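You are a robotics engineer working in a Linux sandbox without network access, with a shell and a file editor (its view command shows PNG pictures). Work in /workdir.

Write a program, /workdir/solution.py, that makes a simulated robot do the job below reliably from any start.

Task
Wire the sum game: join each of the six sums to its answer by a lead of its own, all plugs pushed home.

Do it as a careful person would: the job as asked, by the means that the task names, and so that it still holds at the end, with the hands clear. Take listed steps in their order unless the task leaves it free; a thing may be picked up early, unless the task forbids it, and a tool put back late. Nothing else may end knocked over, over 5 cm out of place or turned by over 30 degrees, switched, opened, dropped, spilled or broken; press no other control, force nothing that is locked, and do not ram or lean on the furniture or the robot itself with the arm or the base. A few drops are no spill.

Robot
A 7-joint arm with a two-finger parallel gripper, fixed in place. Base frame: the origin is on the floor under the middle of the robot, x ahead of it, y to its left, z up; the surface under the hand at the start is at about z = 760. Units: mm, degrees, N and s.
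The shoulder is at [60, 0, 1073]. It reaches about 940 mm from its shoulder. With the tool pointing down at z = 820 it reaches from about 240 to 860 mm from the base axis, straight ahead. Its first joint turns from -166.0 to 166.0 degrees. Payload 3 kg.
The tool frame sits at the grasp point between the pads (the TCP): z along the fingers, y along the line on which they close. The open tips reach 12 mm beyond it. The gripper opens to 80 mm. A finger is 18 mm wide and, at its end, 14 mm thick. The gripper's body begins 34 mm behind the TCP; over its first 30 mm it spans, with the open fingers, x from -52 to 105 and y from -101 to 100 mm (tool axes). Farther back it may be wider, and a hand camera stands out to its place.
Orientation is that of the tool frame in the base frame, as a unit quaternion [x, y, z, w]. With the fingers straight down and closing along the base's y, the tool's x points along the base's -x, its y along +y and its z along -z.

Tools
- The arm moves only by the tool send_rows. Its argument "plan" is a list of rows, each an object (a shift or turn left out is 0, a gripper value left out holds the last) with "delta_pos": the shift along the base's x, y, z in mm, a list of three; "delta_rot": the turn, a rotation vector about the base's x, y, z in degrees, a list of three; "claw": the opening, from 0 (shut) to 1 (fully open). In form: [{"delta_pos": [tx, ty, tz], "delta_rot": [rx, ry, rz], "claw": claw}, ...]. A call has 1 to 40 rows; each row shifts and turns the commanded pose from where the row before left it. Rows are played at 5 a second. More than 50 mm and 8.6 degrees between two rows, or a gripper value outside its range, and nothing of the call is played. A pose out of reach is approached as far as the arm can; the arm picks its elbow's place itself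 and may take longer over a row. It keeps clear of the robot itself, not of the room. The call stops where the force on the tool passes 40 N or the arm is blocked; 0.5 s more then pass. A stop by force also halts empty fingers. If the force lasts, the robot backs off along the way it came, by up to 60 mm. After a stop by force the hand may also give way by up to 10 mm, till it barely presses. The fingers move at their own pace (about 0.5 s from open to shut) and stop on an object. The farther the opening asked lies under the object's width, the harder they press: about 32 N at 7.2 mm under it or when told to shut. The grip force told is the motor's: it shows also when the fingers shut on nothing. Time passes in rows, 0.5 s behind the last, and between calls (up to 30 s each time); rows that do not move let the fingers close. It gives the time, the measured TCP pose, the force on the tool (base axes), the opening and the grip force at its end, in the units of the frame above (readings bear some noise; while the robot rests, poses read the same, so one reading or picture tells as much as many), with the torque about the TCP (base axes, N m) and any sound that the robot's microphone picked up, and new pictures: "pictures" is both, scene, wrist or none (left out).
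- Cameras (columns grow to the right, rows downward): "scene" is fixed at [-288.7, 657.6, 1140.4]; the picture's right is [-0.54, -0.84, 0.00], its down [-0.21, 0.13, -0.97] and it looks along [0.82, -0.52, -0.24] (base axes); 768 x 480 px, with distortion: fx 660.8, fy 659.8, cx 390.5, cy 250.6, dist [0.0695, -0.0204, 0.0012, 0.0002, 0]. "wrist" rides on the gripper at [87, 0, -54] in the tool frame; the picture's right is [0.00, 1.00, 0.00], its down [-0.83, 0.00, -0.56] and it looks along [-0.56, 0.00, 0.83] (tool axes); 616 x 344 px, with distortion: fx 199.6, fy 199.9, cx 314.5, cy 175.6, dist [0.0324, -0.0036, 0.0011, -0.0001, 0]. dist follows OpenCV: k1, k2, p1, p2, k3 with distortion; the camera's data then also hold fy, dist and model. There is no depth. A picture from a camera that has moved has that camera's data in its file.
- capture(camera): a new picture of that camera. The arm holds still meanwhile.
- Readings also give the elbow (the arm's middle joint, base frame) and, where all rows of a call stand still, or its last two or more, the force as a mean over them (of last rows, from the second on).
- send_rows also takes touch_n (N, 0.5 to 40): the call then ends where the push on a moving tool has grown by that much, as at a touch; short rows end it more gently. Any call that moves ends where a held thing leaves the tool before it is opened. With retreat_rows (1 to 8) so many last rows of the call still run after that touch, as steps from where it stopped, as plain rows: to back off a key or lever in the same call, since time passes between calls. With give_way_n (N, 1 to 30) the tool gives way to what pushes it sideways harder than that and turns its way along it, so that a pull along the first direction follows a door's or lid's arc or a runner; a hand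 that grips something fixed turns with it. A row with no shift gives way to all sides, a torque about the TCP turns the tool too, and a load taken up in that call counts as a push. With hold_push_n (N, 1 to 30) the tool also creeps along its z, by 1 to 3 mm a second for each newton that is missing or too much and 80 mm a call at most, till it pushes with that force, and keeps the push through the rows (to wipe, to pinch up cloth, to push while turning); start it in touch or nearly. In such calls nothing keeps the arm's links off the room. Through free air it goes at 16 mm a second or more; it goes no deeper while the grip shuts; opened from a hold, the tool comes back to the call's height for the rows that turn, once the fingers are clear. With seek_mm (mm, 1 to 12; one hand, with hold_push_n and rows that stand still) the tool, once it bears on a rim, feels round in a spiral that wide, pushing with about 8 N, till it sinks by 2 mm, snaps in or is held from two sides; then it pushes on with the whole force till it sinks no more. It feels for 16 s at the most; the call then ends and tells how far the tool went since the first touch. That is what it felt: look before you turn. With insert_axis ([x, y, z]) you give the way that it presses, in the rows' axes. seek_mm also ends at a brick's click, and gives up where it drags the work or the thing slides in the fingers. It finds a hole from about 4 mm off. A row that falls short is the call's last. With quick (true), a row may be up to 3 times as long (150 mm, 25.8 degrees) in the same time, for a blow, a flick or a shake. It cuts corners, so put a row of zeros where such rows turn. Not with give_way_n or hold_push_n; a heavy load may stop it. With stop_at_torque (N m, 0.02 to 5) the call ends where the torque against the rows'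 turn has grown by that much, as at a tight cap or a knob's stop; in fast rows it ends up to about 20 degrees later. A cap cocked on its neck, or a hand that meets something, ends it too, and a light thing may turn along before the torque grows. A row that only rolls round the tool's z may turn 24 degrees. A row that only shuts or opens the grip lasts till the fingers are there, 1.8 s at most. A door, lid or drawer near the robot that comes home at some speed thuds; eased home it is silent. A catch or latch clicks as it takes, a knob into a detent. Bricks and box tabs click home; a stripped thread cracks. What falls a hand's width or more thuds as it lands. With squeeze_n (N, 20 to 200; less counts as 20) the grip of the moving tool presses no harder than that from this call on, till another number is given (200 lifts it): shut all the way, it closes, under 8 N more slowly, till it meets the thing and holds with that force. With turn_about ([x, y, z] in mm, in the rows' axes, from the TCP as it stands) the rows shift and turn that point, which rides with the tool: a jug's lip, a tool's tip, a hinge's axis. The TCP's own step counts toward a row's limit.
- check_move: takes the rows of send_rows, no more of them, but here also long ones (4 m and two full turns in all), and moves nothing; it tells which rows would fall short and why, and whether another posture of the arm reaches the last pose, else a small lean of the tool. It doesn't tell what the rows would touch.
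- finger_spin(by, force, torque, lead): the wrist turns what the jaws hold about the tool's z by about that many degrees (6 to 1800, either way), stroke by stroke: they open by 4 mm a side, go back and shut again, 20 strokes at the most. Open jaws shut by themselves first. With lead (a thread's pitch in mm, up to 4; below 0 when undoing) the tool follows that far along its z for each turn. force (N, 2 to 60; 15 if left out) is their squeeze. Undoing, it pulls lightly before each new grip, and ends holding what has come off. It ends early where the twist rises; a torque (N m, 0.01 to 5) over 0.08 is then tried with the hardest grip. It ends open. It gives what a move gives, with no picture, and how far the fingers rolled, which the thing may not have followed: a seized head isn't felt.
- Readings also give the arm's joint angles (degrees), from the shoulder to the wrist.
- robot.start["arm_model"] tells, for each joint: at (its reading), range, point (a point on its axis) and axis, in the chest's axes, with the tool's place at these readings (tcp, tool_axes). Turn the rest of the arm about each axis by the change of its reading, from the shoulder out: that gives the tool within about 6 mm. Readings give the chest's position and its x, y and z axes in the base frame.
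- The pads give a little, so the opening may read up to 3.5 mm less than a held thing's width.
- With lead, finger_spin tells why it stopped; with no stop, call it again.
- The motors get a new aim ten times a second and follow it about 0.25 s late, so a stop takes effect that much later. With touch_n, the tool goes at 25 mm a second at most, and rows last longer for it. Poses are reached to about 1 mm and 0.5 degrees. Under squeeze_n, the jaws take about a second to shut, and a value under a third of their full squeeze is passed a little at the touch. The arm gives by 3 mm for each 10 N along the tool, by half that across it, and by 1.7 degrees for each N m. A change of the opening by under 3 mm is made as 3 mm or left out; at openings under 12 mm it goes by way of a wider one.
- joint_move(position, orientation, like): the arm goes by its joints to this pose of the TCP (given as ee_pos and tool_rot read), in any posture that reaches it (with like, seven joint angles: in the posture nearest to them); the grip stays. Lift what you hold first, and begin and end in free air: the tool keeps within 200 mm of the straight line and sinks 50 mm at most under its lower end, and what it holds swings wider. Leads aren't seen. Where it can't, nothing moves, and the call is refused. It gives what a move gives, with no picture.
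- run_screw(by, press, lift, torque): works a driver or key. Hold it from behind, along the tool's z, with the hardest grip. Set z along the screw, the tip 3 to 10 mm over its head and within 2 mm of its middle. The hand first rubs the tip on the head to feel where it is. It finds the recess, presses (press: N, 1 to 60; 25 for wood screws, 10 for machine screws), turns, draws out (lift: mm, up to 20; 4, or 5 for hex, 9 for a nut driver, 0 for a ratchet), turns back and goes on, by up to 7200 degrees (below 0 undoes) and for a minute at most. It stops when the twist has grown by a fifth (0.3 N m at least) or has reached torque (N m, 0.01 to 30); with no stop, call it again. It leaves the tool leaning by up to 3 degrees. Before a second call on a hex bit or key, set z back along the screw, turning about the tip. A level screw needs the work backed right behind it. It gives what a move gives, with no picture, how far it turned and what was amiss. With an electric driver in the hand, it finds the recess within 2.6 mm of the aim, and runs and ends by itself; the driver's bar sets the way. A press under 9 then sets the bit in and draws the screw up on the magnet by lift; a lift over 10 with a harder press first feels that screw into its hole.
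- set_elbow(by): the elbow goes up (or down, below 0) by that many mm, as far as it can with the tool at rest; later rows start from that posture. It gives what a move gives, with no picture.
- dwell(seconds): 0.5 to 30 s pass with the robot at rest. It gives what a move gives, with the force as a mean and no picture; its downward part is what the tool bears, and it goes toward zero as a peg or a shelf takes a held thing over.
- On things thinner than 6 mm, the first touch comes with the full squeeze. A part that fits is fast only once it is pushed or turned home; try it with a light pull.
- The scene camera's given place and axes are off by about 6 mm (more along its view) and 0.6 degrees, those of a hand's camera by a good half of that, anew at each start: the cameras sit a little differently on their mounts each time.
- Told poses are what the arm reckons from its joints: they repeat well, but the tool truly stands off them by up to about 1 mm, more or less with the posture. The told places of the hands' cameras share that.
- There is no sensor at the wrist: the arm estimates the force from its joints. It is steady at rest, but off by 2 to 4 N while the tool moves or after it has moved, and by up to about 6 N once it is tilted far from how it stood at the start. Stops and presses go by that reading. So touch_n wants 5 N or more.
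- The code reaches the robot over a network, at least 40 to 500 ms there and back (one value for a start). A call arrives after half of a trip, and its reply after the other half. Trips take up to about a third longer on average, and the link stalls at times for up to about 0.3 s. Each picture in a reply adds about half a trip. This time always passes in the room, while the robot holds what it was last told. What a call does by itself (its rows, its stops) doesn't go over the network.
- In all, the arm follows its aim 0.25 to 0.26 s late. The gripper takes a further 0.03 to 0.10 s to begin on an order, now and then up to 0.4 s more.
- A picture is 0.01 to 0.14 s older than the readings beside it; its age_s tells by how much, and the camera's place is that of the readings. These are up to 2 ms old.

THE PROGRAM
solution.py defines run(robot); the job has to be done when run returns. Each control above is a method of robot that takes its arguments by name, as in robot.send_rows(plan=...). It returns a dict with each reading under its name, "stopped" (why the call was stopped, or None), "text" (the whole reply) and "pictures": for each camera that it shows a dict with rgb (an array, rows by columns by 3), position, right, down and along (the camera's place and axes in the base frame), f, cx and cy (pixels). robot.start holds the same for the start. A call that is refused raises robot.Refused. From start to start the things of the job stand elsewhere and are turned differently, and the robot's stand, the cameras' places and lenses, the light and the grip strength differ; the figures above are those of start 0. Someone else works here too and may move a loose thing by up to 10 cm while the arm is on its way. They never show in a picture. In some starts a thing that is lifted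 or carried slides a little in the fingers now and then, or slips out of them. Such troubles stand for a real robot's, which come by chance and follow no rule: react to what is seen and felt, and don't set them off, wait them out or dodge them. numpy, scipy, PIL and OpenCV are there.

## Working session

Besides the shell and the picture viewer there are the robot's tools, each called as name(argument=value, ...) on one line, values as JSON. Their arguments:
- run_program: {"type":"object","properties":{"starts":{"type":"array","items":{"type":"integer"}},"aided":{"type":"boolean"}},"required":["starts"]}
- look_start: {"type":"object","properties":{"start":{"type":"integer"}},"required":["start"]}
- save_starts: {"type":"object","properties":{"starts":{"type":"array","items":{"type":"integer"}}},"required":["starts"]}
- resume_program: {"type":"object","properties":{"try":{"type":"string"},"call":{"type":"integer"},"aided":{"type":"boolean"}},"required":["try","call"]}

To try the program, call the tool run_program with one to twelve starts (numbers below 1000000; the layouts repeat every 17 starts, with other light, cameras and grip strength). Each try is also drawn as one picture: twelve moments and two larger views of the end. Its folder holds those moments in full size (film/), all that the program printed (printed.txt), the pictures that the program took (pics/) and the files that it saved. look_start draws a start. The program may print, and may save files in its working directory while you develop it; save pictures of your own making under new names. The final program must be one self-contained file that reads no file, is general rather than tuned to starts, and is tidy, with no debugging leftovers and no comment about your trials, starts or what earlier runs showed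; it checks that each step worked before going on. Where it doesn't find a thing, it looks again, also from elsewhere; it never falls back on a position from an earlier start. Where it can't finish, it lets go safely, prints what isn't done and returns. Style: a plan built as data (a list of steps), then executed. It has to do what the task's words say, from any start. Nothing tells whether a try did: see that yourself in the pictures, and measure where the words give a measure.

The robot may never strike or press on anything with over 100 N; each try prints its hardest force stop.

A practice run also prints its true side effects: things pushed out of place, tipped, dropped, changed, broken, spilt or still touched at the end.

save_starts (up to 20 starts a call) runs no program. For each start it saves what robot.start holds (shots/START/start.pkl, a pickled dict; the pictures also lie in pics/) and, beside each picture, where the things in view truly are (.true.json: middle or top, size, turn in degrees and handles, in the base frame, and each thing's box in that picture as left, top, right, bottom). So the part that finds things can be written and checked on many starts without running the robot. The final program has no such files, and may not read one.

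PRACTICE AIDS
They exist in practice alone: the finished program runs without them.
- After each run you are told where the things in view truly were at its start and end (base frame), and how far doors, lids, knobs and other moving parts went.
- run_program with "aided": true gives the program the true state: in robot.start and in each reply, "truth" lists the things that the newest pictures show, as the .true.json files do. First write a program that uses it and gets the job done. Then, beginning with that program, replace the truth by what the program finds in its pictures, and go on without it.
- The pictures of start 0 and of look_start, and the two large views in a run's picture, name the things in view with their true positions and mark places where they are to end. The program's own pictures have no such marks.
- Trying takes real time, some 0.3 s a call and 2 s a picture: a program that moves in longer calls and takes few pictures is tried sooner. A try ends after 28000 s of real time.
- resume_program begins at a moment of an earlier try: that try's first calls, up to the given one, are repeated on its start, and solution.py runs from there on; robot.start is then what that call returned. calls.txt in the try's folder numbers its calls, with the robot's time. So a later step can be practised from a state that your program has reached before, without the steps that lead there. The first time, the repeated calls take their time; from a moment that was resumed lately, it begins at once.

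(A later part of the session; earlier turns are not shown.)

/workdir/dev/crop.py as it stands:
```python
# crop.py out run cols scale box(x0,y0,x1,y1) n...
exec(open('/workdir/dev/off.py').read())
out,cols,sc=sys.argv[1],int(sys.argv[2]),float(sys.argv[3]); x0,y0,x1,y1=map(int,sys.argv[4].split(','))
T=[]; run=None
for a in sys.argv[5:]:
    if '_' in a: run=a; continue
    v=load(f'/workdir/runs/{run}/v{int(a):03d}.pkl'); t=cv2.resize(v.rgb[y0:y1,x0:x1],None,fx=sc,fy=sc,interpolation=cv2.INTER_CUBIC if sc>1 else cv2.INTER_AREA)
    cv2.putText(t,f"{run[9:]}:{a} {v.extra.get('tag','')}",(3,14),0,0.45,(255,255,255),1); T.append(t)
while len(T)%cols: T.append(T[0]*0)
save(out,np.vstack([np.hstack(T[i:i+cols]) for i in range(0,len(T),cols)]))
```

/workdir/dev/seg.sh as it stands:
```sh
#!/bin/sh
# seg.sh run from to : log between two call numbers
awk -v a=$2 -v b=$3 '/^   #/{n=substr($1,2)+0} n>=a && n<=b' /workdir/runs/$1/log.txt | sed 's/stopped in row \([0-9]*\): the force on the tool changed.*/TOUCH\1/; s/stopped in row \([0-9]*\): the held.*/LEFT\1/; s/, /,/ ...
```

```bash
cd /workdir && cat src/b_box.py src/c_read.py; ls runs | tail -30; python dev/sum.py runs/016_start*
```

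```text
# ---------------------------------------------------------------- seeing the box

def spot_box(view, top_z):
    """A rough frame of the box's top from its yellow and blue halves, or None."""
    red, green, blue = np.moveaxis(view.rgb.astype(np.float32), -1, 0)
    yellow = 3 * (np.minimum(red, green) - blue) / (red + green + blue + 30)
    under = np.append(view.position[:2], top_z)
    sheet = Sheet(Frame(under, 0.0), (520, 520), 4.0)
    seen = view.sample(yellow * view.clear(), sheet.points)
    pattern = Sheet(Frame(np.zeros(3), 0.0), (200, 200), 4.0)
    best, found = 0.45, None
    for heading in range(0, 360, 4):
        x, y = np.moveaxis(Frame(np.zeros(3), heading).local(pattern.points), -1, 0)
        inside = (abs(x) < BOX_HALF[0]) & (abs(y) < BOX_HALF[1])
        around = (x > -BOX_HALF[0] - 30) & (x < BOX_HALF[0]) & (abs(y) < BOX_HALF[1] + 30)
        shape = np.where(inside, np.where(x > 0, 0.8, -0.35), 0.0)
        shape = np.where(around, shape - shape[around].mean(), 0.0).astype(np.float32)
        area = (around / around.sum()).astype(np.float32)
        spread = cv2.filter2D(seen ** 2, -1, area) - cv2.filter2D(seen, -1, area) ** 2
        score = cv2.filter2D(seen, -1, shape / around.sum()) / shape[around].std() / np.sqrt(spread + 0.02)
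        cell = np.unravel_index(score.argmax(), score.shape)
        if score[cell] > best:
            best, found = score[cell], Frame(sheet.points[cell], float(heading))
    return found


def ink(view, sheet):
    """How much darker than its surroundings each point of a sheet is, and where it is in view."""
    valid = ndimage.binary_erosion(view.sample(view.clear(), sheet.points) > 0.99, iterations=2, border_value=1)
    light = view.sample(view.rgb.max(-1), sheet.points)
    size = int(22 / sheet.step) | 1
    paper = cv2.morphologyEx(cv2.GaussianBlur(light, (0, 0), 1 / sheet.step), cv2.MORPH_CLOSE,
                             np.ones((size, size), np.uint8))
    return np.where(valid, np.clip(1 - light / (paper + 1), 0, 1), 0).astype(np.float32), valid


def top_sheet(box, margin=0.0):
    return Sheet(box, BOX_HALF + margin, 0.5)


def cut(image, sheet, xy, half):
    """The part of a sheet's image round a point."""
    (row, column), (rows, columns) = np.round(sheet.cells(xy)).astype(int), np.round(np.divide(half, sheet.step))
    return image[row - int(rows):row + int(rows) + 1, column - int(columns):column + int(columns) + 1]


def fit_disc(view, centre):
    """The middle of the dark socket disc near a point, from its rim; None if too little of it shows."""
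    light, clear = view.rgb.max(-1), view.clear()
    spokes = np.array([level(angle) for angle in range(0, 360, 9)])
    radii = np.arange(4.5, 11.5, 0.125)
    for _ in range(3):
        points = centre + spokes[:, None] * radii[:, None]
        profile = ndimage.gaussian_filter1d(view.sample(light, points), 3, axis=1)
        rise = np.gradient(profile, axis=1)
        radius = radii[rise.argmax(1)]
        good = ((profile[:, -1] > 1.5 * profile.min(1)) & (view.sample(clear, points).min(1) > 0.99)
                & (radius > radii[0]) & (radius < radii[-1]))
        if good.sum() < 22:
            return None
        rim = spokes[good, :2] * radius[good, None]
        fit = least_squares(lambda c: np.append(np.linalg.norm(rim - c[:2], axis=1) - c[2],
                                                0.5 * (c[2] - DISC_RADIUS)),
                            (0, 0, DISC_RADIUS), loss="cauchy", f_scale=0.25)
        centre = centre + np.append(fit.x[:2], 0.0)
    return centre if np.sum(abs(fit.fun[:-1]) < 0.5) >= 22 and abs(fit.x[2] - DISC_RADIUS) < 1.2 else None


def find_discs(view, box, reach=16.0):
    """The middles of the socket discs that show near where `box` has them, by socket."""
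    sheet = Sheet(box, BOX_HALF + 10, 1.0)
    dark, _ = ink(view, sheet)
    radius = np.hypot(*np.mgrid[-12:13, -12:13])
    ring, halo = (radius > 3.5) & (radius < 7.5), (radius > 9) & (radius < 12)
    score = cv2.filter2D(dark, -1, (ring / ring.sum() - halo / halo.sum()).astype(np.float32))
    found = {}
    for index, socket in enumerate(SOCKETS):
        near = np.where(np.linalg.norm(sheet.xy - socket, axis=-1) < reach, score, 0)
        if near.max() > 0.22:
            centre = fit_disc(view, sheet.points[np.unravel_index(near.argmax(), near.shape)])
            if centre is not None:
                found[index] = centre
    return found


def calibrate(views, box):
    """The camera's mount, the box's frame and the pixel error that remains, from the discs in several views."""
    sightings = []
    for view in views:
        discs = find_discs(view, box)
        if len(discs) >= 4:
            sightings.append((view, SOCKETS[list(discs)], view.project(list(discs.values()))))
    if len(sightings) < len(views) - 2:
        raise Trouble("the sockets do not show well enough")

    def errors(x):
        frame = Frame(x[6:9], x[9])
        for view, _, _ in sightings:
            view.remount(x[:6])
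        misses = [(view.project(frame.world(sockets)) - pixels).ravel() for view, sockets, pixels in sightings]
        return np.concatenate(misses + [x[:3] / 10, x[3:6] / 1.5])

    fit = least_squares(errors, np.r_[np.zeros(6), box.origin, box.heading], loss="soft_l1", f_scale=0.5)
    for view in views:
        view.remount(fit.x[:6])
    return fit.x[:6], Frame(fit.x[6:9], fit.x[9]), float(np.sqrt(np.mean(fit.fun ** 2)))


def map_top(views, box):
    """The print on the box's top, blended from the views that show each part best."""
    total, weights = 0.0, 1e-9
    for view in views:
        discs = find_discs(view, box)
        if len(discs) < 4:
            continue
        sheet = top_sheet(fit_frame(SOCKETS[list(discs)], np.array(list(discs.values()))))
        dark, valid = ink(view, sheet)
        rays = view.position - sheet.points
        sharpness = (100 * rays[..., 2] / np.sum(rays ** 2, -1)) ** 4
        inside = np.clip(ndimage.distance_transform_edt(valid) * sheet.step / 12 - 0.3, 0, 1)
        total, weights = total + inside * sharpness * dark, weights + inside * sharpness
    return (total / weights).astype(np.float32)


def track_box(view, box, top, reach=14.0):
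    """The box's frame from the labels and discs that show within `reach` of `box`; None if they do not fit."""
    marks = np.vstack([SOCKETS, LABELS])
    pattern = top_sheet(box)
    for search in (reach, 4.0):
        sheet = top_sheet(box, 30.0)
        dark, valid = ink(view, sheet)
        used, places, labels_in_view = [], [], 0
        for index, mark in enumerate(marks):
            half = np.array([11.0, 11.0 if index < len(SOCKETS) else 20.0])
            if cut(valid, sheet, mark, half).mean() < 0.85:
                continue
            labels_in_view += index >= len(SOCKETS)
            score = cv2.matchTemplate(cut(dark, sheet, mark, half + search), cut(top, pattern, mark, half),
                                      cv2.TM_CCOEFF_NORMED)
            if score.max() > 0.7:
                peak = ndimage.center_of_mass(np.clip(score - score.max() + 0.04, 0, None))
                used.append(index)
                places.append(box.world(mark + search - np.array(peak) * sheet.step))
        if len(used) < 4:
            return None
        local, places, used = marks[used], np.array(places), np.array(used)
        guesses = [fit_frame(local[list(pair)], places[list(pair)])
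                   for pair in itertools.combinations(range(len(used)), 2)]
        agree = max((np.linalg.norm(guess.world(local) - places, axis=1) < 1.5 for guess in guesses), key=np.sum)
        if agree.sum() < 4 or np.sum(used[agree] >= len(SOCKETS)) < max(2, 0.5 * labels_in_view):
            return None
        box = fit_frame(local[agree], places[agree])
    return box


# ---------------------------------------------------------------- reading the sums

GLYPHS = "0123456789+-*/"
FONT = np.array([[" .:+#".index(shade) for shade in row] for row in (
    "  :##:   .:#+    .+##+.  :+##+.    .++.  +####+   :##+. .######: :+##+.  .+##+                                  ",
    " :####: .+###   .##++##..##+##+    +##. .##::::  :#++#+ .++++##:.##:+##..##++#+    ..                      ..   ",
    " ##..## :::##   .+:  ##..+: .#+   :###. .#+     .##. ..     .##.:#+ .##.:#+  ##.   ++           .+:  :+.   ::   ",
    ".#+  :#.  .##       .##.    :#+  .+++#. .##:::  .#+.:.      +#: .##..##.:#:  +#:  .#+            +#::#+    ..   ",
    ".#:  :#:  .##       +#+   .+##.  ++.+#. .#####+ :#####+    .#+   :####: .##..##:.:+##+:.:+++++:.  +##+  ::+++::.",
    ".#:  :#:  .##     .+#+.   .+##: :#: +#:  :: .##::##..##:   +#.  .+#++#+. +#####::######::+###++.  :##+  :++++++:",
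    ".#+  :#.  .##    .##+       .##.+#++##+.     :#::#+  :#:  .##   :#+  +#:  .:.+#. ..##.           :#++#:   ....  ",
    " ##. ##   .##    +#+    :+. .##.:######:.:.  +#:.##  +#:  :#+   +#:  +#: .. .##.   ++           .++. ++.   ::   ",
    " :####: .:+##::.:##++::.:##++#+    .+#: .##++##. +#++##.  +#:   :##::##..##++#:    ::            .    .    :.   ",
    "  :##:  :+###++.:#####+. :+##+.     :+.  :+##+.   +##+.   +#.    :+##+.  .+##:                                  ",
)], np.float32).reshape(10, len(GLYPHS), 8).transpose(1, 0, 2).copy()
OPERATIONS = {"+": operator.add, "-": operator.sub, "*": operator.mul, "/": operator.truediv}


def read_label(patch):
    """The likely texts of a patch of print, best first. All glyphs are equally wide."""
    patch = cv2.GaussianBlur(patch, (0, 0), 0.7)
    patch = np.clip((patch - np.median(patch)) / (np.percentile(patch, 98) - np.median(patch) + 1e-6), 0, 1)
    rows, columns = np.nonzero(patch > 0.5)
    height, width = np.ptp(rows) + 1.0, np.ptp(columns) + 1.0
    count = int(np.clip(round((width / height + 0.1) / 0.79), 1, 5))
    pitch, choices = (width + 0.1 * height) / count, []
    for place in range(count):
        scores = np.zeros(len(GLYPHS))
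        for down, right in itertools.product((-1.0, -0.5, 0.0), (-2.5, -1.5, -0.5, 0.5, 1.5)):
            grid = np.meshgrid(rows.min() + down + height * np.linspace(0, 1, 40),
                               columns.min() + right - 0.05 * height + pitch * (place + np.linspace(0, 1, 32)),
                               indexing="ij")
            cell = cv2.resize(ndimage.map_coordinates(patch, grid, order=1), (8, 10), interpolation=cv2.INTER_AREA)
            scores = np.maximum(scores, [cv2.matchTemplate(cell, glyph, cv2.TM_CCOEFF_NORMED)[0, 0] for glyph in FONT])
        choices.append([(score, glyph) for score, glyph in zip(scores, GLYPHS) if score >= scores.max() - 0.05])
    readings = sorted(itertools.product(*choices), key=lambda glyphs: -sum(score for score, _ in glyphs))
    return ["".join(glyph for _, glyph in glyphs) for glyphs in readings]


def value_of(text):
    terms = re.fullmatch(r"(\d+)(?:(\D)([1-9]\d*))?", text)
    return terms and (OPERATIONS[terms[2]](int(terms[1]), int(terms[3])) if terms[2] else int(terms[1]))


def read_pairs(top, box):
    """For each sum its text, its socket and the socket of its answer."""
    sheet = top_sheet(box)
    texts = [read_label(cut(top, sheet, LABELS[i], (13, 23 if i in SUMS else 19))) for i in range(len(SOCKETS))]
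    answers = {int(texts[i][0]): i for i in ANSWERS if texts[i][0].isdigit()}
    pairs = []
    for index in SUMS:
        text = next((text for text in texts[index] if value_of(text) in answers), None)
        if text is None:
            raise Trouble(f"the sum read as {texts[index][0]} has no answer on the box")
        pairs.append((f"{text}={value_of(text):g}", index, answers.pop(value_of(text))))
    return pairs
006_start0
007_start0
008_start0
009_start0
010_start0
011_start1
011_start13
011_start14
011_start16
011_start2
011_start3
011_start4
011_start5
011_start6
011_start7
011_start8
011_start9
012_start0
013_start0
014_start0
014_start1
014_start2
014_start5
015_start1
016_start0
016_start1
016_start13
016_start2
016_start5
016_start7
--- runs/016_start0Traceback (most recent call last):
  File "/workdir/dev/sum.py", line 5, in <module>
    for l in open(f'/workdir/runs/{run}/log.txt'):
             ~~~~^^^^^^^^^^^^^^^^^^^^^^^^^^^^^^^^
FileNotFoundError: [Errno 2] No such file or directory: '/workdir/runs/runs/016_start0/log.txt'
```

```bash
cd /workdir && python dev/sum.py 016_start0 016_start1 016_start2 016_start5 016_start7 016_start13; ls runs/016_start5 | head -20
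```

```text
--- 016_start0
 pick#27(-126,-206,90 g45/0) ins12#51 a0.3 m0 s-0.9 P0.2 T11.2
 pick#89(-101,-294,-137 g40/0) ins1#110 a1.1 m0 s-0.5 P0.2 T11.2
 pick#152(-126,205,-90 g45/0) ins6#176 a-0.4 m0 s0.2 P0.3 T11.2
 pick#216(-98,293,140 g40/0) ins2#237 a2.2 m1 s0.6 P0.4 T10.2
 pick#281(-51,205,-90 g45/0) ins0#305 a-23.8 !!the plug does not stand straight in the fingers DOWN
 pick#318(-88,338,74 g15/180) DOWN pick#333(-37,335,107 g45/8) ins0#357 a-13.5 !!the plug does not stand straight in the fingers DOWN
 pick#372 !!no plug of the lead is seen where it can be taken pick#388 !!no plug of the lead is seen where it can be taken pick#404 !!no plug of the lead is seen where it can be taken pick#420 !!no plug of the lead is seen where it can be taken pick#436(25,206,-91 g45/16) ins7#460 a-0.4 m0 s0.3 P0.5 T11.2
 pick#499(-135,318,110 g15/12) DOWN pick#518(-32,303,140 g45/0) ins5#540 a-5.0 m0 s3.1 P0.4 T11.2
 pick#576(-50,-206,90 g45/0) ins11#600 a-1.6 m0 s-0.9 P0.4 T11.2
 pick#638(-106,-323,-131 g45/0) ins4#659 a-2.8 m0 s-4.6 P-8.0 T11.2 !!the plug is not home
 pick#700(28,-206,89 g45/-8) ins3#727 a-0.0 !!the arm fell short of a pose
--- 016_start1
 pick#27(-125,-205,89 g45/0) ins12#51 a0.7 m0 s0.2 P-0.2 T10.1
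 pick#91(-97,-307,-144 g45/0) ins1#112 a-2.6 m0 s-0.9 P-0.4 T10.1
 pick#153(-126,206,-91 g45/0) ins6#177 a0.8 m0 s0.4 P-0.2 T10.1
 pick#217(-97,298,137 g40/0) ins2#238 a-1.0 m0 s-4.9 P-0.5 T10.1
 pick#281(-51,206,-91 g45/0) ins0#305 a-23.5 !!the plug does not stand straight in the fingers DOWN
 pick#318(-76,316,88 g45/8) ins0#342 a-16.6 !!the plug does not stand straight in the fingers DOWN
 pick#357(-96,323,48 g15/0) DOWN pick#373(-111,271,134 g45/0) ins0#398 a-16.7 !!the plug does not stand straight in the fingers DOWN
 pick#413(-119,275,139 g45/0) ins10#437 a0.0 !!the pin did not meet the box DOWN
 pick#461(-44,-326,-169 g45/-8) !!the plug is no longer held by its body DOWN pick#488(-122,-306,-161 g35/-24) !!the fingers did not close on the plug alone pick#501(25,206,-91 g45/8) ins7#525 a0.1 m0 s-5.9 P-0.4 T10.1
 pick#567(-137,314,116 g45/0) ins5#588 a-2.4 m0 s-1.1 P-4.8 T10.1 !!the plug is not home
 pick#626(-79,-199,96 g45/0) ins11#651 a-3.1 m0 s3.2 P-0.5 T10.1
 pick#686(-100,-329,-133 g45/0) !!something is in the way of the hand pick#697 !!no plug of the lead is seen where it can be taken pick#713 !!no plug of the lead is seen where it can be taken pick#729(-186,-157,103 g45/0) !!the plug is not where it was seen pick#739(-186,-157,105 g45/0) !!the plug is not where it was seen pick#755(-457,61,85 g45/0) !!the arm fell short of a pose pick#760 !!the arm fell short of a pose pick#762 !!the arm fell short of a pose pick#764 !!the arm fell short of a pose
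--- 016_start2
 pick#27(-126,-207,89 g45/0) ins12#51 a-0.8 m0 s-0.8 P0.6 T11.4
 pick#89(-88,-316,-140 g45/0) ins1#110 a-2.6 m0 s-0.4 P0.4 T11.4
 pick#148(-126,206,-90 g45/0) ins6#172 a-0.4 m0 s-1.3 P0.2 T11.4
 pick#212(-84,307,138 g40/0) ins2#234 a-2.2 m0 s4.2 P0.5 T11.4
 pick#273(-51,201,-88 g45/0) ins0#297 a-23.3 !!the plug does not stand straight in the fingers DOWN
 pick#310(-85,332,91 g45/16) ins0#334 a-16.6 !!the plug does not stand straight in the fingers DOWN
 pick#347(-40,307,-170 g35/24) ins0#371 a-15.0 !!the plug does not stand straight in the fingers DOWN
 pick#385(-116,328,170 g45/0) ins10#409 a-0.1 m0 s-0.8 P0.3 T11.4
 pick#449(24,206,-91 g45/8) ins7#473 a-1.5 m0 s1.0 P0.4 T11.4
 pick#517(-96,317,102 g45/0) ins5#538 a-3.3 m0 s-0.5 P0.3 T11.4
 pick#574(-50,-206,90 g45/0) ins11#598 a1.1 m0 s0.0 P0.4 T11.4
 pick#637(-99,-325,-128 g45/0) ins4#658 a-1.7 m0 s1.6 UNSEATED a6.8 m4x a4.3 m5 s-0.5 UNSEATED a8.3 m9x !!the pin does not find the hole DOWN
 pick#768(-91,-262,-177 g45/-8) ins4#789 a-1.9 m0 s0.1 P0.3 T11.4
 pick#827(26,-206,90 g45/-8) ins3#854 a-20.0 !!the plug does not stand straight in the fingers DOWN
 pick#867(-208,-246,-112 g45/0) !!the plug is not where it was seen pick#874(-282,-64,44 g45/0) !!the arm fell short of a pose pick#879(-498,-221,-155 g45/0) !!the arm fell short of a pose pick#884 !!the arm fell short of a pose pick#886 !!the arm fell short of a pose
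--- 016_start5
 pick#27(-126,-206,90 g45/0) ins12#51 a-0.3 m0 s0.3 P0.6 T11.4
 pick#89(-93,-298,-131 g40/0) ins1#110 a-0.4 m0 s-0.3 P0.5 T11.4
 pick#150(-126,206,-90 g45/0) ins6#174 a-1.1 m0 s-0.7 P0.7 T11.4
 pick#217(-86,295,140 g40/0) ins2#239 a-2.2 m0 s2.1 P0.5 T11.4
 pick#276(-50,200,-86 g45/16) ins0#300 a-23.9 !!the plug does not stand straight in the fingers DOWN
 pick#313(-82,329,97 g35/16) ins0#337 a-12.1 !!the plug does not stand straight in the fingers DOWN
 pick#351(-104,334,148 g45/-8) ins0#378 a-10.2 m4x a-12.6 !!the plug does not stand straight in the fingers DOWN
 pick#418(-116,287,-174 g40/-24) ins10#442 a2.3 m0 s2.2 P0.8 T11.4
 pick#484(25,206,-90 g0/0) DOWN pick#499(-122,296,146 g45/0) ins7#523 a-2.8 m0 s-0.5 P3.1 P3.3 P2.8 T8.4 !!the plug is not home
 pick#595(-126,301,97 g45/16) ins5#616 a-1.6 m0 s-2.6 P-5.1 T11.4 !!the plug is not home
 pick#656(-50,-206,90 g45/0) ins11#680 a-1.9 m1 s-0.7 P0.5 T10.4
 pick#723(-101,-322,-128 g45/0) ins4#744 a-2.6 m0 s-0.3 P0.7 T11.4
 pick#797(26,-206,89 g45/-8) ins3#824 a-1.5 m0 s3.6 UNSEATED a4.4 m4x a1.7 m4 s4.5 UNSEATED a5.3 m8x !!the pin does not find the hole DOWN
 pick#929(-1,-235,-4 g15/168) DOWN pick#944(-119,-269,-123 g45/0) ins3#968 a-0.1 m0 s-2.2 UNSEATED a4.3 m3 s-0.4 P0.1
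 pick#1043(4,-197,-23 g0/156) DOWN pick#1058(-18,-305,-84 g45/0) ins9#1079 a-0.8 m0 s0.1 P0.9
--- 016_start7
 pick#27(-126,-206,90 g45/0) ins12#51 a-1.6 m0 s-1.8 P0.2 T11.2
 pick#92(-97,-298,-142 g40/0) ins1#113 a-0.1 m0 s-1.3 P0.2 T10.2
 pick#153(-126,206,-91 g45/0) ins6#177 a-2.5 m0 s-1.0 P0.2 T11.2
 pick#219(-96,301,129 g40/0) ins2#240 a-1.0 m0 s-0.3 P0.6 T11.2
 pick#280(-50,206,-91 g45/0) ins0#304 a-23.9 !!the plug does not stand straight in the fingers DOWN
 pick#317(-83,333,75 g15/180) DOWN pick#332(-43,293,133 g40/0) ins0#356 a-14.3 !!the plug does not stand straight in the fingers DOWN
 pick#371 !!no plug of the lead is seen where it can be taken pick#387 !!no plug of the lead is seen where it can be taken pick#403 !!no plug of the lead is seen where it can be taken pick#419 !!no plug of the lead is seen where it can be taken pick#435(26,206,-90 g45/16) ins7#459 a-2.1 m0 s-0.4 P0.2 T11.2
 pick#499(-104,333,136 g45/-8) !!something is in the way of the hand pick#510(-102,336,132 g45/0) ins5#532 a-5.0 m4x a-4.4 m8x a-4.5 m12x a-5.0 m13 s4.0 s3.5 s3.1 UNSEATED !!the pin does not find the hole DOWN
 pick#658(-23,303,142 g45/0) ins5#679 a-2.3 m0 s-0.7 P-5.3 T11.2 !!the plug is not home
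 pick#716(-51,-205,90 g45/0) ins11#740 a-0.4 m0 s-1.2 P0.4 T11.2
 pick#779(-102,-321,-130 g45/0) ins4#800 a-2.1 m0 s-3.8 P0.2 T11.2
 pick#844(26,-205,89 g45/-8) ins3#868 a-19.9 !!the plug does not stand straight in the fingers DOWN
 pick#883(-258,-202,62 g45/0) !!the arm fell short of a pose pick#888(-433,-270,48 g45/0) !!the arm fell short of a pose pick#893 !!the arm fell short of a pose pick#895 !!the arm fell short of a pose pick#897 !!the arm fell short of a pose
--- 016_start13
 pick#27(-126,-206,90 g45/0) ins12#51 a0.7 m0 s-3.5 P-0.4 T10.6
 pick#93(-91,-315,-139 g45/0) ins1#114 a-1.9 m0 s-3.3 P-0.7 T10.6
 pick#156(-126,206,-90 g45/0) ins6#180 a2.1 m4x a2.5 m4 s1.3 P-0.7 T10.6
 pick#249(-93,308,122 g40/0) ins2#270 a0.3 m0 s-0.4 P-0.4 T10.6
 pick#312(-51,206,-91 g45/8) ins0#336 a-1.1 m0 s-0.6 P-8.0 T10.6 !!the plug is not home
 pick#376(-80,309,140 g45/0) ins10#397 a-2.6 m0 s-1.1 P-0.6 T10.6
 pick#439(25,206,-90 g35/24) ins7#463 a6.9 m1 s4.0 P-5.9 T10.6 !!the plug is not home
 pick#510(-112,320,108 g45/0) ins5#531 a-0.1 m0 s-1.0 P-0.5 T9.6
 pick#573(-50,-206,90 g45/0) ins11#597 a1.7 m3 s0.6 P-0.5 T10.6
 pick#654(-103,-318,-129 g45/0) ins4#675 a-1.6 m0 s-4.3 P-0.7 T10.6
 pick#721(26,-206,89 g45/-8) ins3#745 a-15.0 !!the plug does not stand straight in the fingers DOWN
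 pick#758(-260,-229,-100 g45/0) !!the plug does not lie still pick#771(-536,-219,45 g45/0) !!the arm fell short of a pose pick#776 !!the arm fell short of a pose pick#778 !!the arm fell short of a pose pick#780 !!the arm fell short of a pose
calls.txt
film
film.png
log.txt
pics
printed.txt
solution.py
top.pkl
v000.pkl
v001.pkl
v002.pkl
v003.pkl
v004.pkl
v005.pkl
v006.pkl
v007.pkl
v008.pkl
v009.pkl
v010.pkl
v011.pkl
```

View /workdir/start0/pics/000_scene.png

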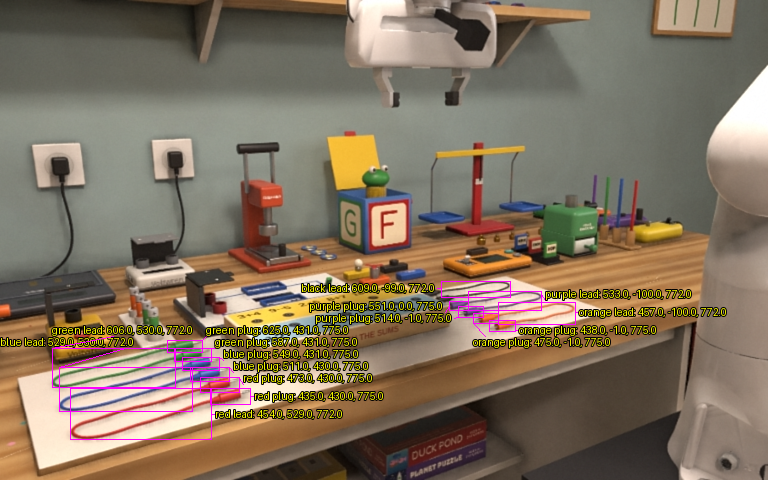

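```bash
cd /workdir && dev/seg.sh 016_start5 276 313 130; dev/seg.sh 016_start5 523 595 130
```

```text
 #276 pic v040
 > fit_standing Plug([22.4 28.7] z-7.8 h180 s0.45)
 > TRUE red plug [ 0.8 -0.5 11.4] 1
== pick [Lead5[-0.4 0.6]] #276
 #277 n16 dz67.9 p[611.2,458.9,957.5] F[0.5,-1.4,0.3] w79.8 
 #279 pic v041
 > loose_plugs [Plug([-49.8 200.2] z-29.5 h-86 s0.84),Plug([-12.5 205.7] z-29.5 h-90 s0.81)]
 > find [Plug([-49.8 200.2] z-29.5 h-86 s0.84),Grip(tilt=45,turn=16)]
 #280 n22 dz-113.9 p[559.8,475.2,843.0] F[0.4,0.5,1.5] w25.3 
 #282 pic v042
 > loose_plugs [Plug([-49.1 199.8] z-29.5 h-85 s0.88),Plug([-11.7 237. ] z-29.5 h89 s0.77)]
 #283 n5 dz-51.5 p[559.8,474.9,791.5] F[-1.4,0.7,0.0] w25.3 
 #284 n1 dz-1.8 p[559.8,474.9,790.3] F[-1.2,0.9,-0.2] w25.3 
 #285 n7 dz-9.4 p[560.2,475.3,784.9] F[-1.2,-0.2,1.0] w25.3 to7 TOUCH7
 #286 n2 dz0.0 p[560.4,475.4,785.1] F[-0.8,-0.1,0.3] w10.8 sq20 
 #287 n5 dz50.0 p[560.3,474.5,834.0] F[0.1,1.0,-1.7] w10.8 
== stand_up [Lead5[-0.4 0.6],0] #287
 #288 n9 dz80.1 p[574.7,413.6,915.1] F[0.8,0.2,-2.1] w10.8 
 #290 pic v043 blue plug [ 5.3 -0.2 19.2] tilt 66
 > fit_held Held([12.6 0.6 26.9] a44.8 s0.95)
 > follow_box 0.24
 #291 n6 dz-55.6 p[574.2,436.7,859.0] F[1.1,0.6,-0.6] w10.8 
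 #292 n6 dz-44.9 p[573.9,431.9,814.1] F[0.3,0.8,-0.7] w10.8 
 #293 n28 dz28.7 p[574.0,403.7,843.2] F[-0.8,1.0,-1.8] w10.8 sq20 
 #294 n3 dz0.0 p[573.8,409.5,842.7] F[-0.1,-0.7,-1.5] w10.6 sq200 
 #295 n4 dz40.0 p[573.9,409.0,883.1] F[0.5,1.3,-1.7] w10.6 
 #297 pic v044 blue plug [-3.3 -0.9 22.8] tilt 1
 > fit_held Held([-3.5 0.2 32.9] a0.0 s0.95)
== lay_out [Lead5[-0.4 0.6],0] #297
 #298 n15 dz236.1 p[489.6,554.8,1119.2] F[1.2,0.1,-1.2] w10.6 
 #300 n21 dz-204.1 p[602.7,414.8,914.4] F[-0.3,2.0,0.0] w10.6 
== insert [Lead5[-0.4 0.6],0] #300
 #301 n7 dz-44.8 p[647.3,364.1,870.8] F[0.7,0.9,-0.6] w10.6 
 #303 pic v045 blue plug [-2.9 -0.7 23.2] tilt 1
 > fit_held Held([-3.5 -0.8 25.1] a0.0 s0.93)
 > follow_box 0.76
 #304 n4 dz-19.7 p[645.8,365.7,852.2] F[0.6,-0.8,3.5] w10.6 
 #305 n2 dz-3.0 p[646.1,366.1,852.2] F[-1.0,-1.3,8.3] w10.6 
 #307 pic v046 blue plug [-2.5 -0.8 23.2] tilt 0
 #308 n1 dz5.8 p[645.4,365.3,853.1] F[0.8,0.2,-0.1] w10.6 
 > gauged Held([-14.9 -0.8 33.6] a-23.9 s0.00)
!! the first plug for 3+4=7: the plug does not stand straight in the fingers
 #309 n4 dz40.0 p[645.2,365.0,893.6] F[0.4,0.0,-1.7] w10.6 
== put_down [Lead5[-0.4 0.6],0] #309
 > free_spot Plug([-116.4 269.3] z-29.5 h135 s0.00)
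 #310 n25 dz-79.7 p[517.9,502.8,813.3] F[0.3,0.9,1.1] w10.6 
 #311 n10 dz-30.0 p[518.2,502.1,786.1] F[1.7,0.9,5.3] w10.6 to7 
 #312 n2 dz0.0 p[517.9,502.2,785.9] F[0.6,1.9,0.7] w23.5 
 #313 n5 dz50.0 p[517.1,502.5,834.0] F[0.6,1.1,-1.1] w23.5 
== pick [Lead5[-0.4 0.6]] #313
 #523 n21 dz-203.5 p[565.2,393.0,915.1] F[-0.1,0.3,0.2] w10.6 
== insert [Lead3[-0.7 -0.5],7] #523
 #524 n5 dz-47.2 p[579.0,331.2,867.5] F[0.0,0.6,-0.5] w10.6 
 #526 pic v075 green plug [-3.7 -0. 21.6] tilt 1
 > fit_held Held([-3.5 0.6 31.5] a-0.0 s0.94)
 > follow_box 0.29
 #527 n2 dz-10.6 p[580.4,331.1,857.3] F[-0.2,-0.1,-0.4] w10.6 
 #528 n2 dz-3.0 p[580.6,331.1,854.5] F[0.2,0.3,-0.3] w10.6 
 #529 n1 dz-1.0 p[580.5,331.0,853.4] F[-0.1,1.0,-0.4] w10.6 
 #530 n1 dz-1.0 p[580.7,330.9,852.3] F[-0.2,0.5,-0.1] w10.6 
 #531 n1 dz-1.0 p[580.4,330.9,851.4] F[0.0,0.4,0.1] w10.6 
 #532 n1 dz-1.0 p[580.4,330.9,850.9] F[0.1,0.1,1.4] w10.6 
 #533 n1 dz-1.0 p[580.5,330.9,850.9] F[-0.8,-0.6,4.5] w10.6 
 #535 pic v076 green plug [-4.1 -0.4 21.9] tilt 1
 #536 n1 dz3.7 p[580.5,330.9,852.7] F[0.2,-0.1,-0.8] w10.6 
 > gauged Held([-4.7 0. 32.3] a-2.8 s0.00)
 #537 n3 dz0.1 p[591.9,328.8,852.7] F[-0.2,0.9,-0.6] w10.6 
 #538 n1 dz0.1 p[592.7,329.7,852.9] F[-0.9,0.6,-0.5] w10.6 
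 #539 n1 dz-0.0 p[592.7,329.6,853.0] F[-0.9,0.5,-0.5] w10.6 
 #540 n3 dz-4.5 p[592.5,329.6,848.7] F[0.1,0.4,1.2] w10.6 
 > PROBES 0 [] hit [-0.2 0.2]
 #541 n2 dz-0.7 p[592.6,330.1,848.3] F[-0.6,-2.5,3.4] w10.6 
 #542 n2 dz-3.5 p[592.4,330.6,846.4] F[-0.2,-2.3,6.8] w10.6 
 #543 n2 dz-3.5 p[592.4,330.2,843.2] F[1.9,-1.3,5.7] w10.6 
 #544 n2 dz-3.5 p[592.4,331.1,842.2] F[-1.7,-0.8,10.2] w10.6 
 #545 n2 dz-2.2 p[592.7,331.0,841.2] F[-2.4,-1.1,13.2] w10.6 
 #546 n1 dz-0.9 p[592.7,331.5,841.1] F[-1.4,-1.8,14.0] w10.6 
 #547 n3 dz6.9 p[592.9,331.5,841.1] F[-0.6,-0.3,3.9] w10.6 
 > PUSH 12.0 -0.5
 #549 pic v077 green plug [-3.5 -0. 21.1] tilt 1
 > fit_standing Plug([-22.1 84.2] z4.1 h180 s0.94)
 > seat True
 #550 n2 dz0.0 p[592.7,331.4,840.7] F[0.3,1.0,0.7] w15.4 
== press [Lead3[-0.7 -0.5],7] #550
 #551 n3 dz9.5 p[592.7,330.8,850.2] F[-0.3,1.3,-1.4] w15.4 
 #552 n2 dz0.0 p[592.9,330.9,850.4] F[-0.3,1.4,-1.5] w8.7 sq20 
 #553 n2 dz-3.5 p[592.3,330.3,847.6] F[0.3,1.1,0.4] w9.0 
 #554 n2 dz-3.5 p[592.7,331.0,847.3] F[-0.1,0.8,6.3] w8.7 
 #555 n2 dz-3.5 p[592.9,330.9,846.8] F[0.1,0.4,12.7] w8.7 
 #556 n2 dz-3.5 p[593.0,331.0,846.5] F[-1.1,-0.3,16.8] w8.7 
 #557 n2 dz-3.5 p[592.3,330.9,845.4] F[0.0,-0.6,23.0] w8.7 
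 #558 n2 dz-3.1 p[592.8,331.0,845.2] F[-1.8,-0.8,28.4] w8.7 
 #559 n1 dz-0.9 p[592.7,331.6,846.0] F[-1.1,0.1,3.4] w9.0 stopped in row 1: the force on the tool passed its limit at 
 #560 n2 dz-3.5 p[592.8,330.8,845.8] F[-1.7,0.6,10.3] w9.2 
 #561 n2 dz-3.5 p[592.2,330.7,845.4] F[-2.6,0.5,17.6] w9.2 
 #562 n2 dz-3.5 p[591.8,330.9,844.8] F[-4.5,-0.9,23.1] w9.7 
 #563 n2 dz-3.1 p[591.7,330.8,844.8] F[-3.5,-0.6,26.8] w9.7 
 #564 n1 dz-1.5 p[591.7,330.8,844.7] F[-4.5,-1.4,30.7] w9.7 
 #565 n6 dz13.8 p[593.8,331.0,846.8] F[-2.6,1.1,7.4] w9.0 
 > PUSH 32.0 3.1
 #566 n2 dz0.0 p[593.7,330.9,846.9] F[-1.2,0.9,-1.5] w15.0 
 #567 n2 dz5.9 p[593.7,331.1,848.3] F[-0.7,0.8,-1.7] w15.0 
 #568 n2 dz0.0 p[593.6,331.0,848.3] F[-1.0,0.8,-1.6] w7.8 sq20 
 #569 n2 dz-3.5 p[593.1,330.8,847.5] F[-1.0,1.0,2.9] w8.1 
 #570 n2 dz-3.5 p[593.1,330.9,847.3] F[-1.7,0.6,9.6] w8.3 
 #571 n2 dz-3.5 p[592.9,331.0,846.4] F[-1.6,1.0,15.0] w8.1 
 #572 n2 dz-3.5 p[592.2,330.7,845.4] F[-1.5,0.5,19.2] w8.1 
 #573 n2 dz-3.5 p[592.5,331.0,844.8] F[-2.7,-0.1,25.5] w8.1 
 #574 n2 dz-2.0 p[592.1,331.1,845.8] F[-1.4,-0.9,3.4] w8.3 stopped in row 2: the force on the tool passed its limit at 
 #575 n2 dz-3.5 p[592.8,331.0,845.8] F[-1.7,0.0,9.4] w8.3 
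 #576 n2 dz-3.5 p[592.5,331.0,845.7] F[-2.0,0.2,16.4] w8.3 
 #577 n2 dz-3.5 p[591.7,330.8,845.4] F[-2.6,0.4,21.6] w8.3 
 #578 n2 dz-3.5 p[592.0,331.1,843.9] F[-1.6,0.1,25.4] w8.3 
 #579 n2 dz-2.1 p[592.3,331.3,844.9] F[-3.3,-0.6,31.1] w8.3 
 #580 n7 dz15.2 p[593.8,331.7,846.1] F[-1.3,-0.5,6.3] w8.3 
 > PUSH 32.0 3.3
 #581 n2 dz0.0 p[594.2,332.2,846.2] F[-0.9,1.1,-0.4] w15.2 
 #582 n2 dz5.7 p[592.6,331.3,848.4] F[-0.6,0.4,-1.6] w15.2 
 #583 n2 dz0.0 p[592.5,331.3,848.4] F[-0.6,0.4,-1.5] w8.7 sq20 
 #584 n2 dz-3.5 p[592.9,331.4,846.2] F[-0.3,0.4,1.1] w8.7 
 #585 n2 dz-3.5 p[593.4,331.9,846.0] F[-1.5,-0.4,7.4] w8.7 
 #586 n2 dz-3.5 p[593.3,332.0,845.6] F[-1.4,0.2,14.2] w9.0 
 #587 n2 dz-3.5 p[593.5,332.1,845.5] F[-2.7,-1.1,20.1] w9.0 
 #588 n2 dz-3.5 p[593.6,332.1,845.4] F[-2.7,-0.9,25.3] w9.0 
 #589 n2 dz-2.2 p[593.1,332.3,844.4] F[-4.8,-2.1,29.6] w9.7 
 #590 n6 dz14.6 p[592.7,331.9,846.0] F[-1.8,-0.8,6.8] w9.4 
 > PUSH 32.0 2.8
 #591 n2 dz0.0 p[592.8,332.1,847.2] F[-0.1,-0.2,-0.7] w14.7 
 #592 n4 dz46.2 p[592.6,331.8,889.0] F[0.2,1.1,-0.9] w14.7 
 #594 pic v078
 > fit_standing Plug([-30.2 83.9] z-1.9 h180 s0.73)
 > TRUE green plug [-7.5 8.4 8.4] 98
!! the first plug for 14-8=6: the plug is not home
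 #595 n4 dz40.0 p[592.6,331.8,929.3] F[0.2,0.8,-0.6] w14.7 
== pick [Lead3[-0.7 -0.5]] #595
```

```bash
cd /workdir && python dev/crop.py a 2 1.2 0,0,616,344 016_start5 44 46 74 76 77 78
```

```text
(no output)
```

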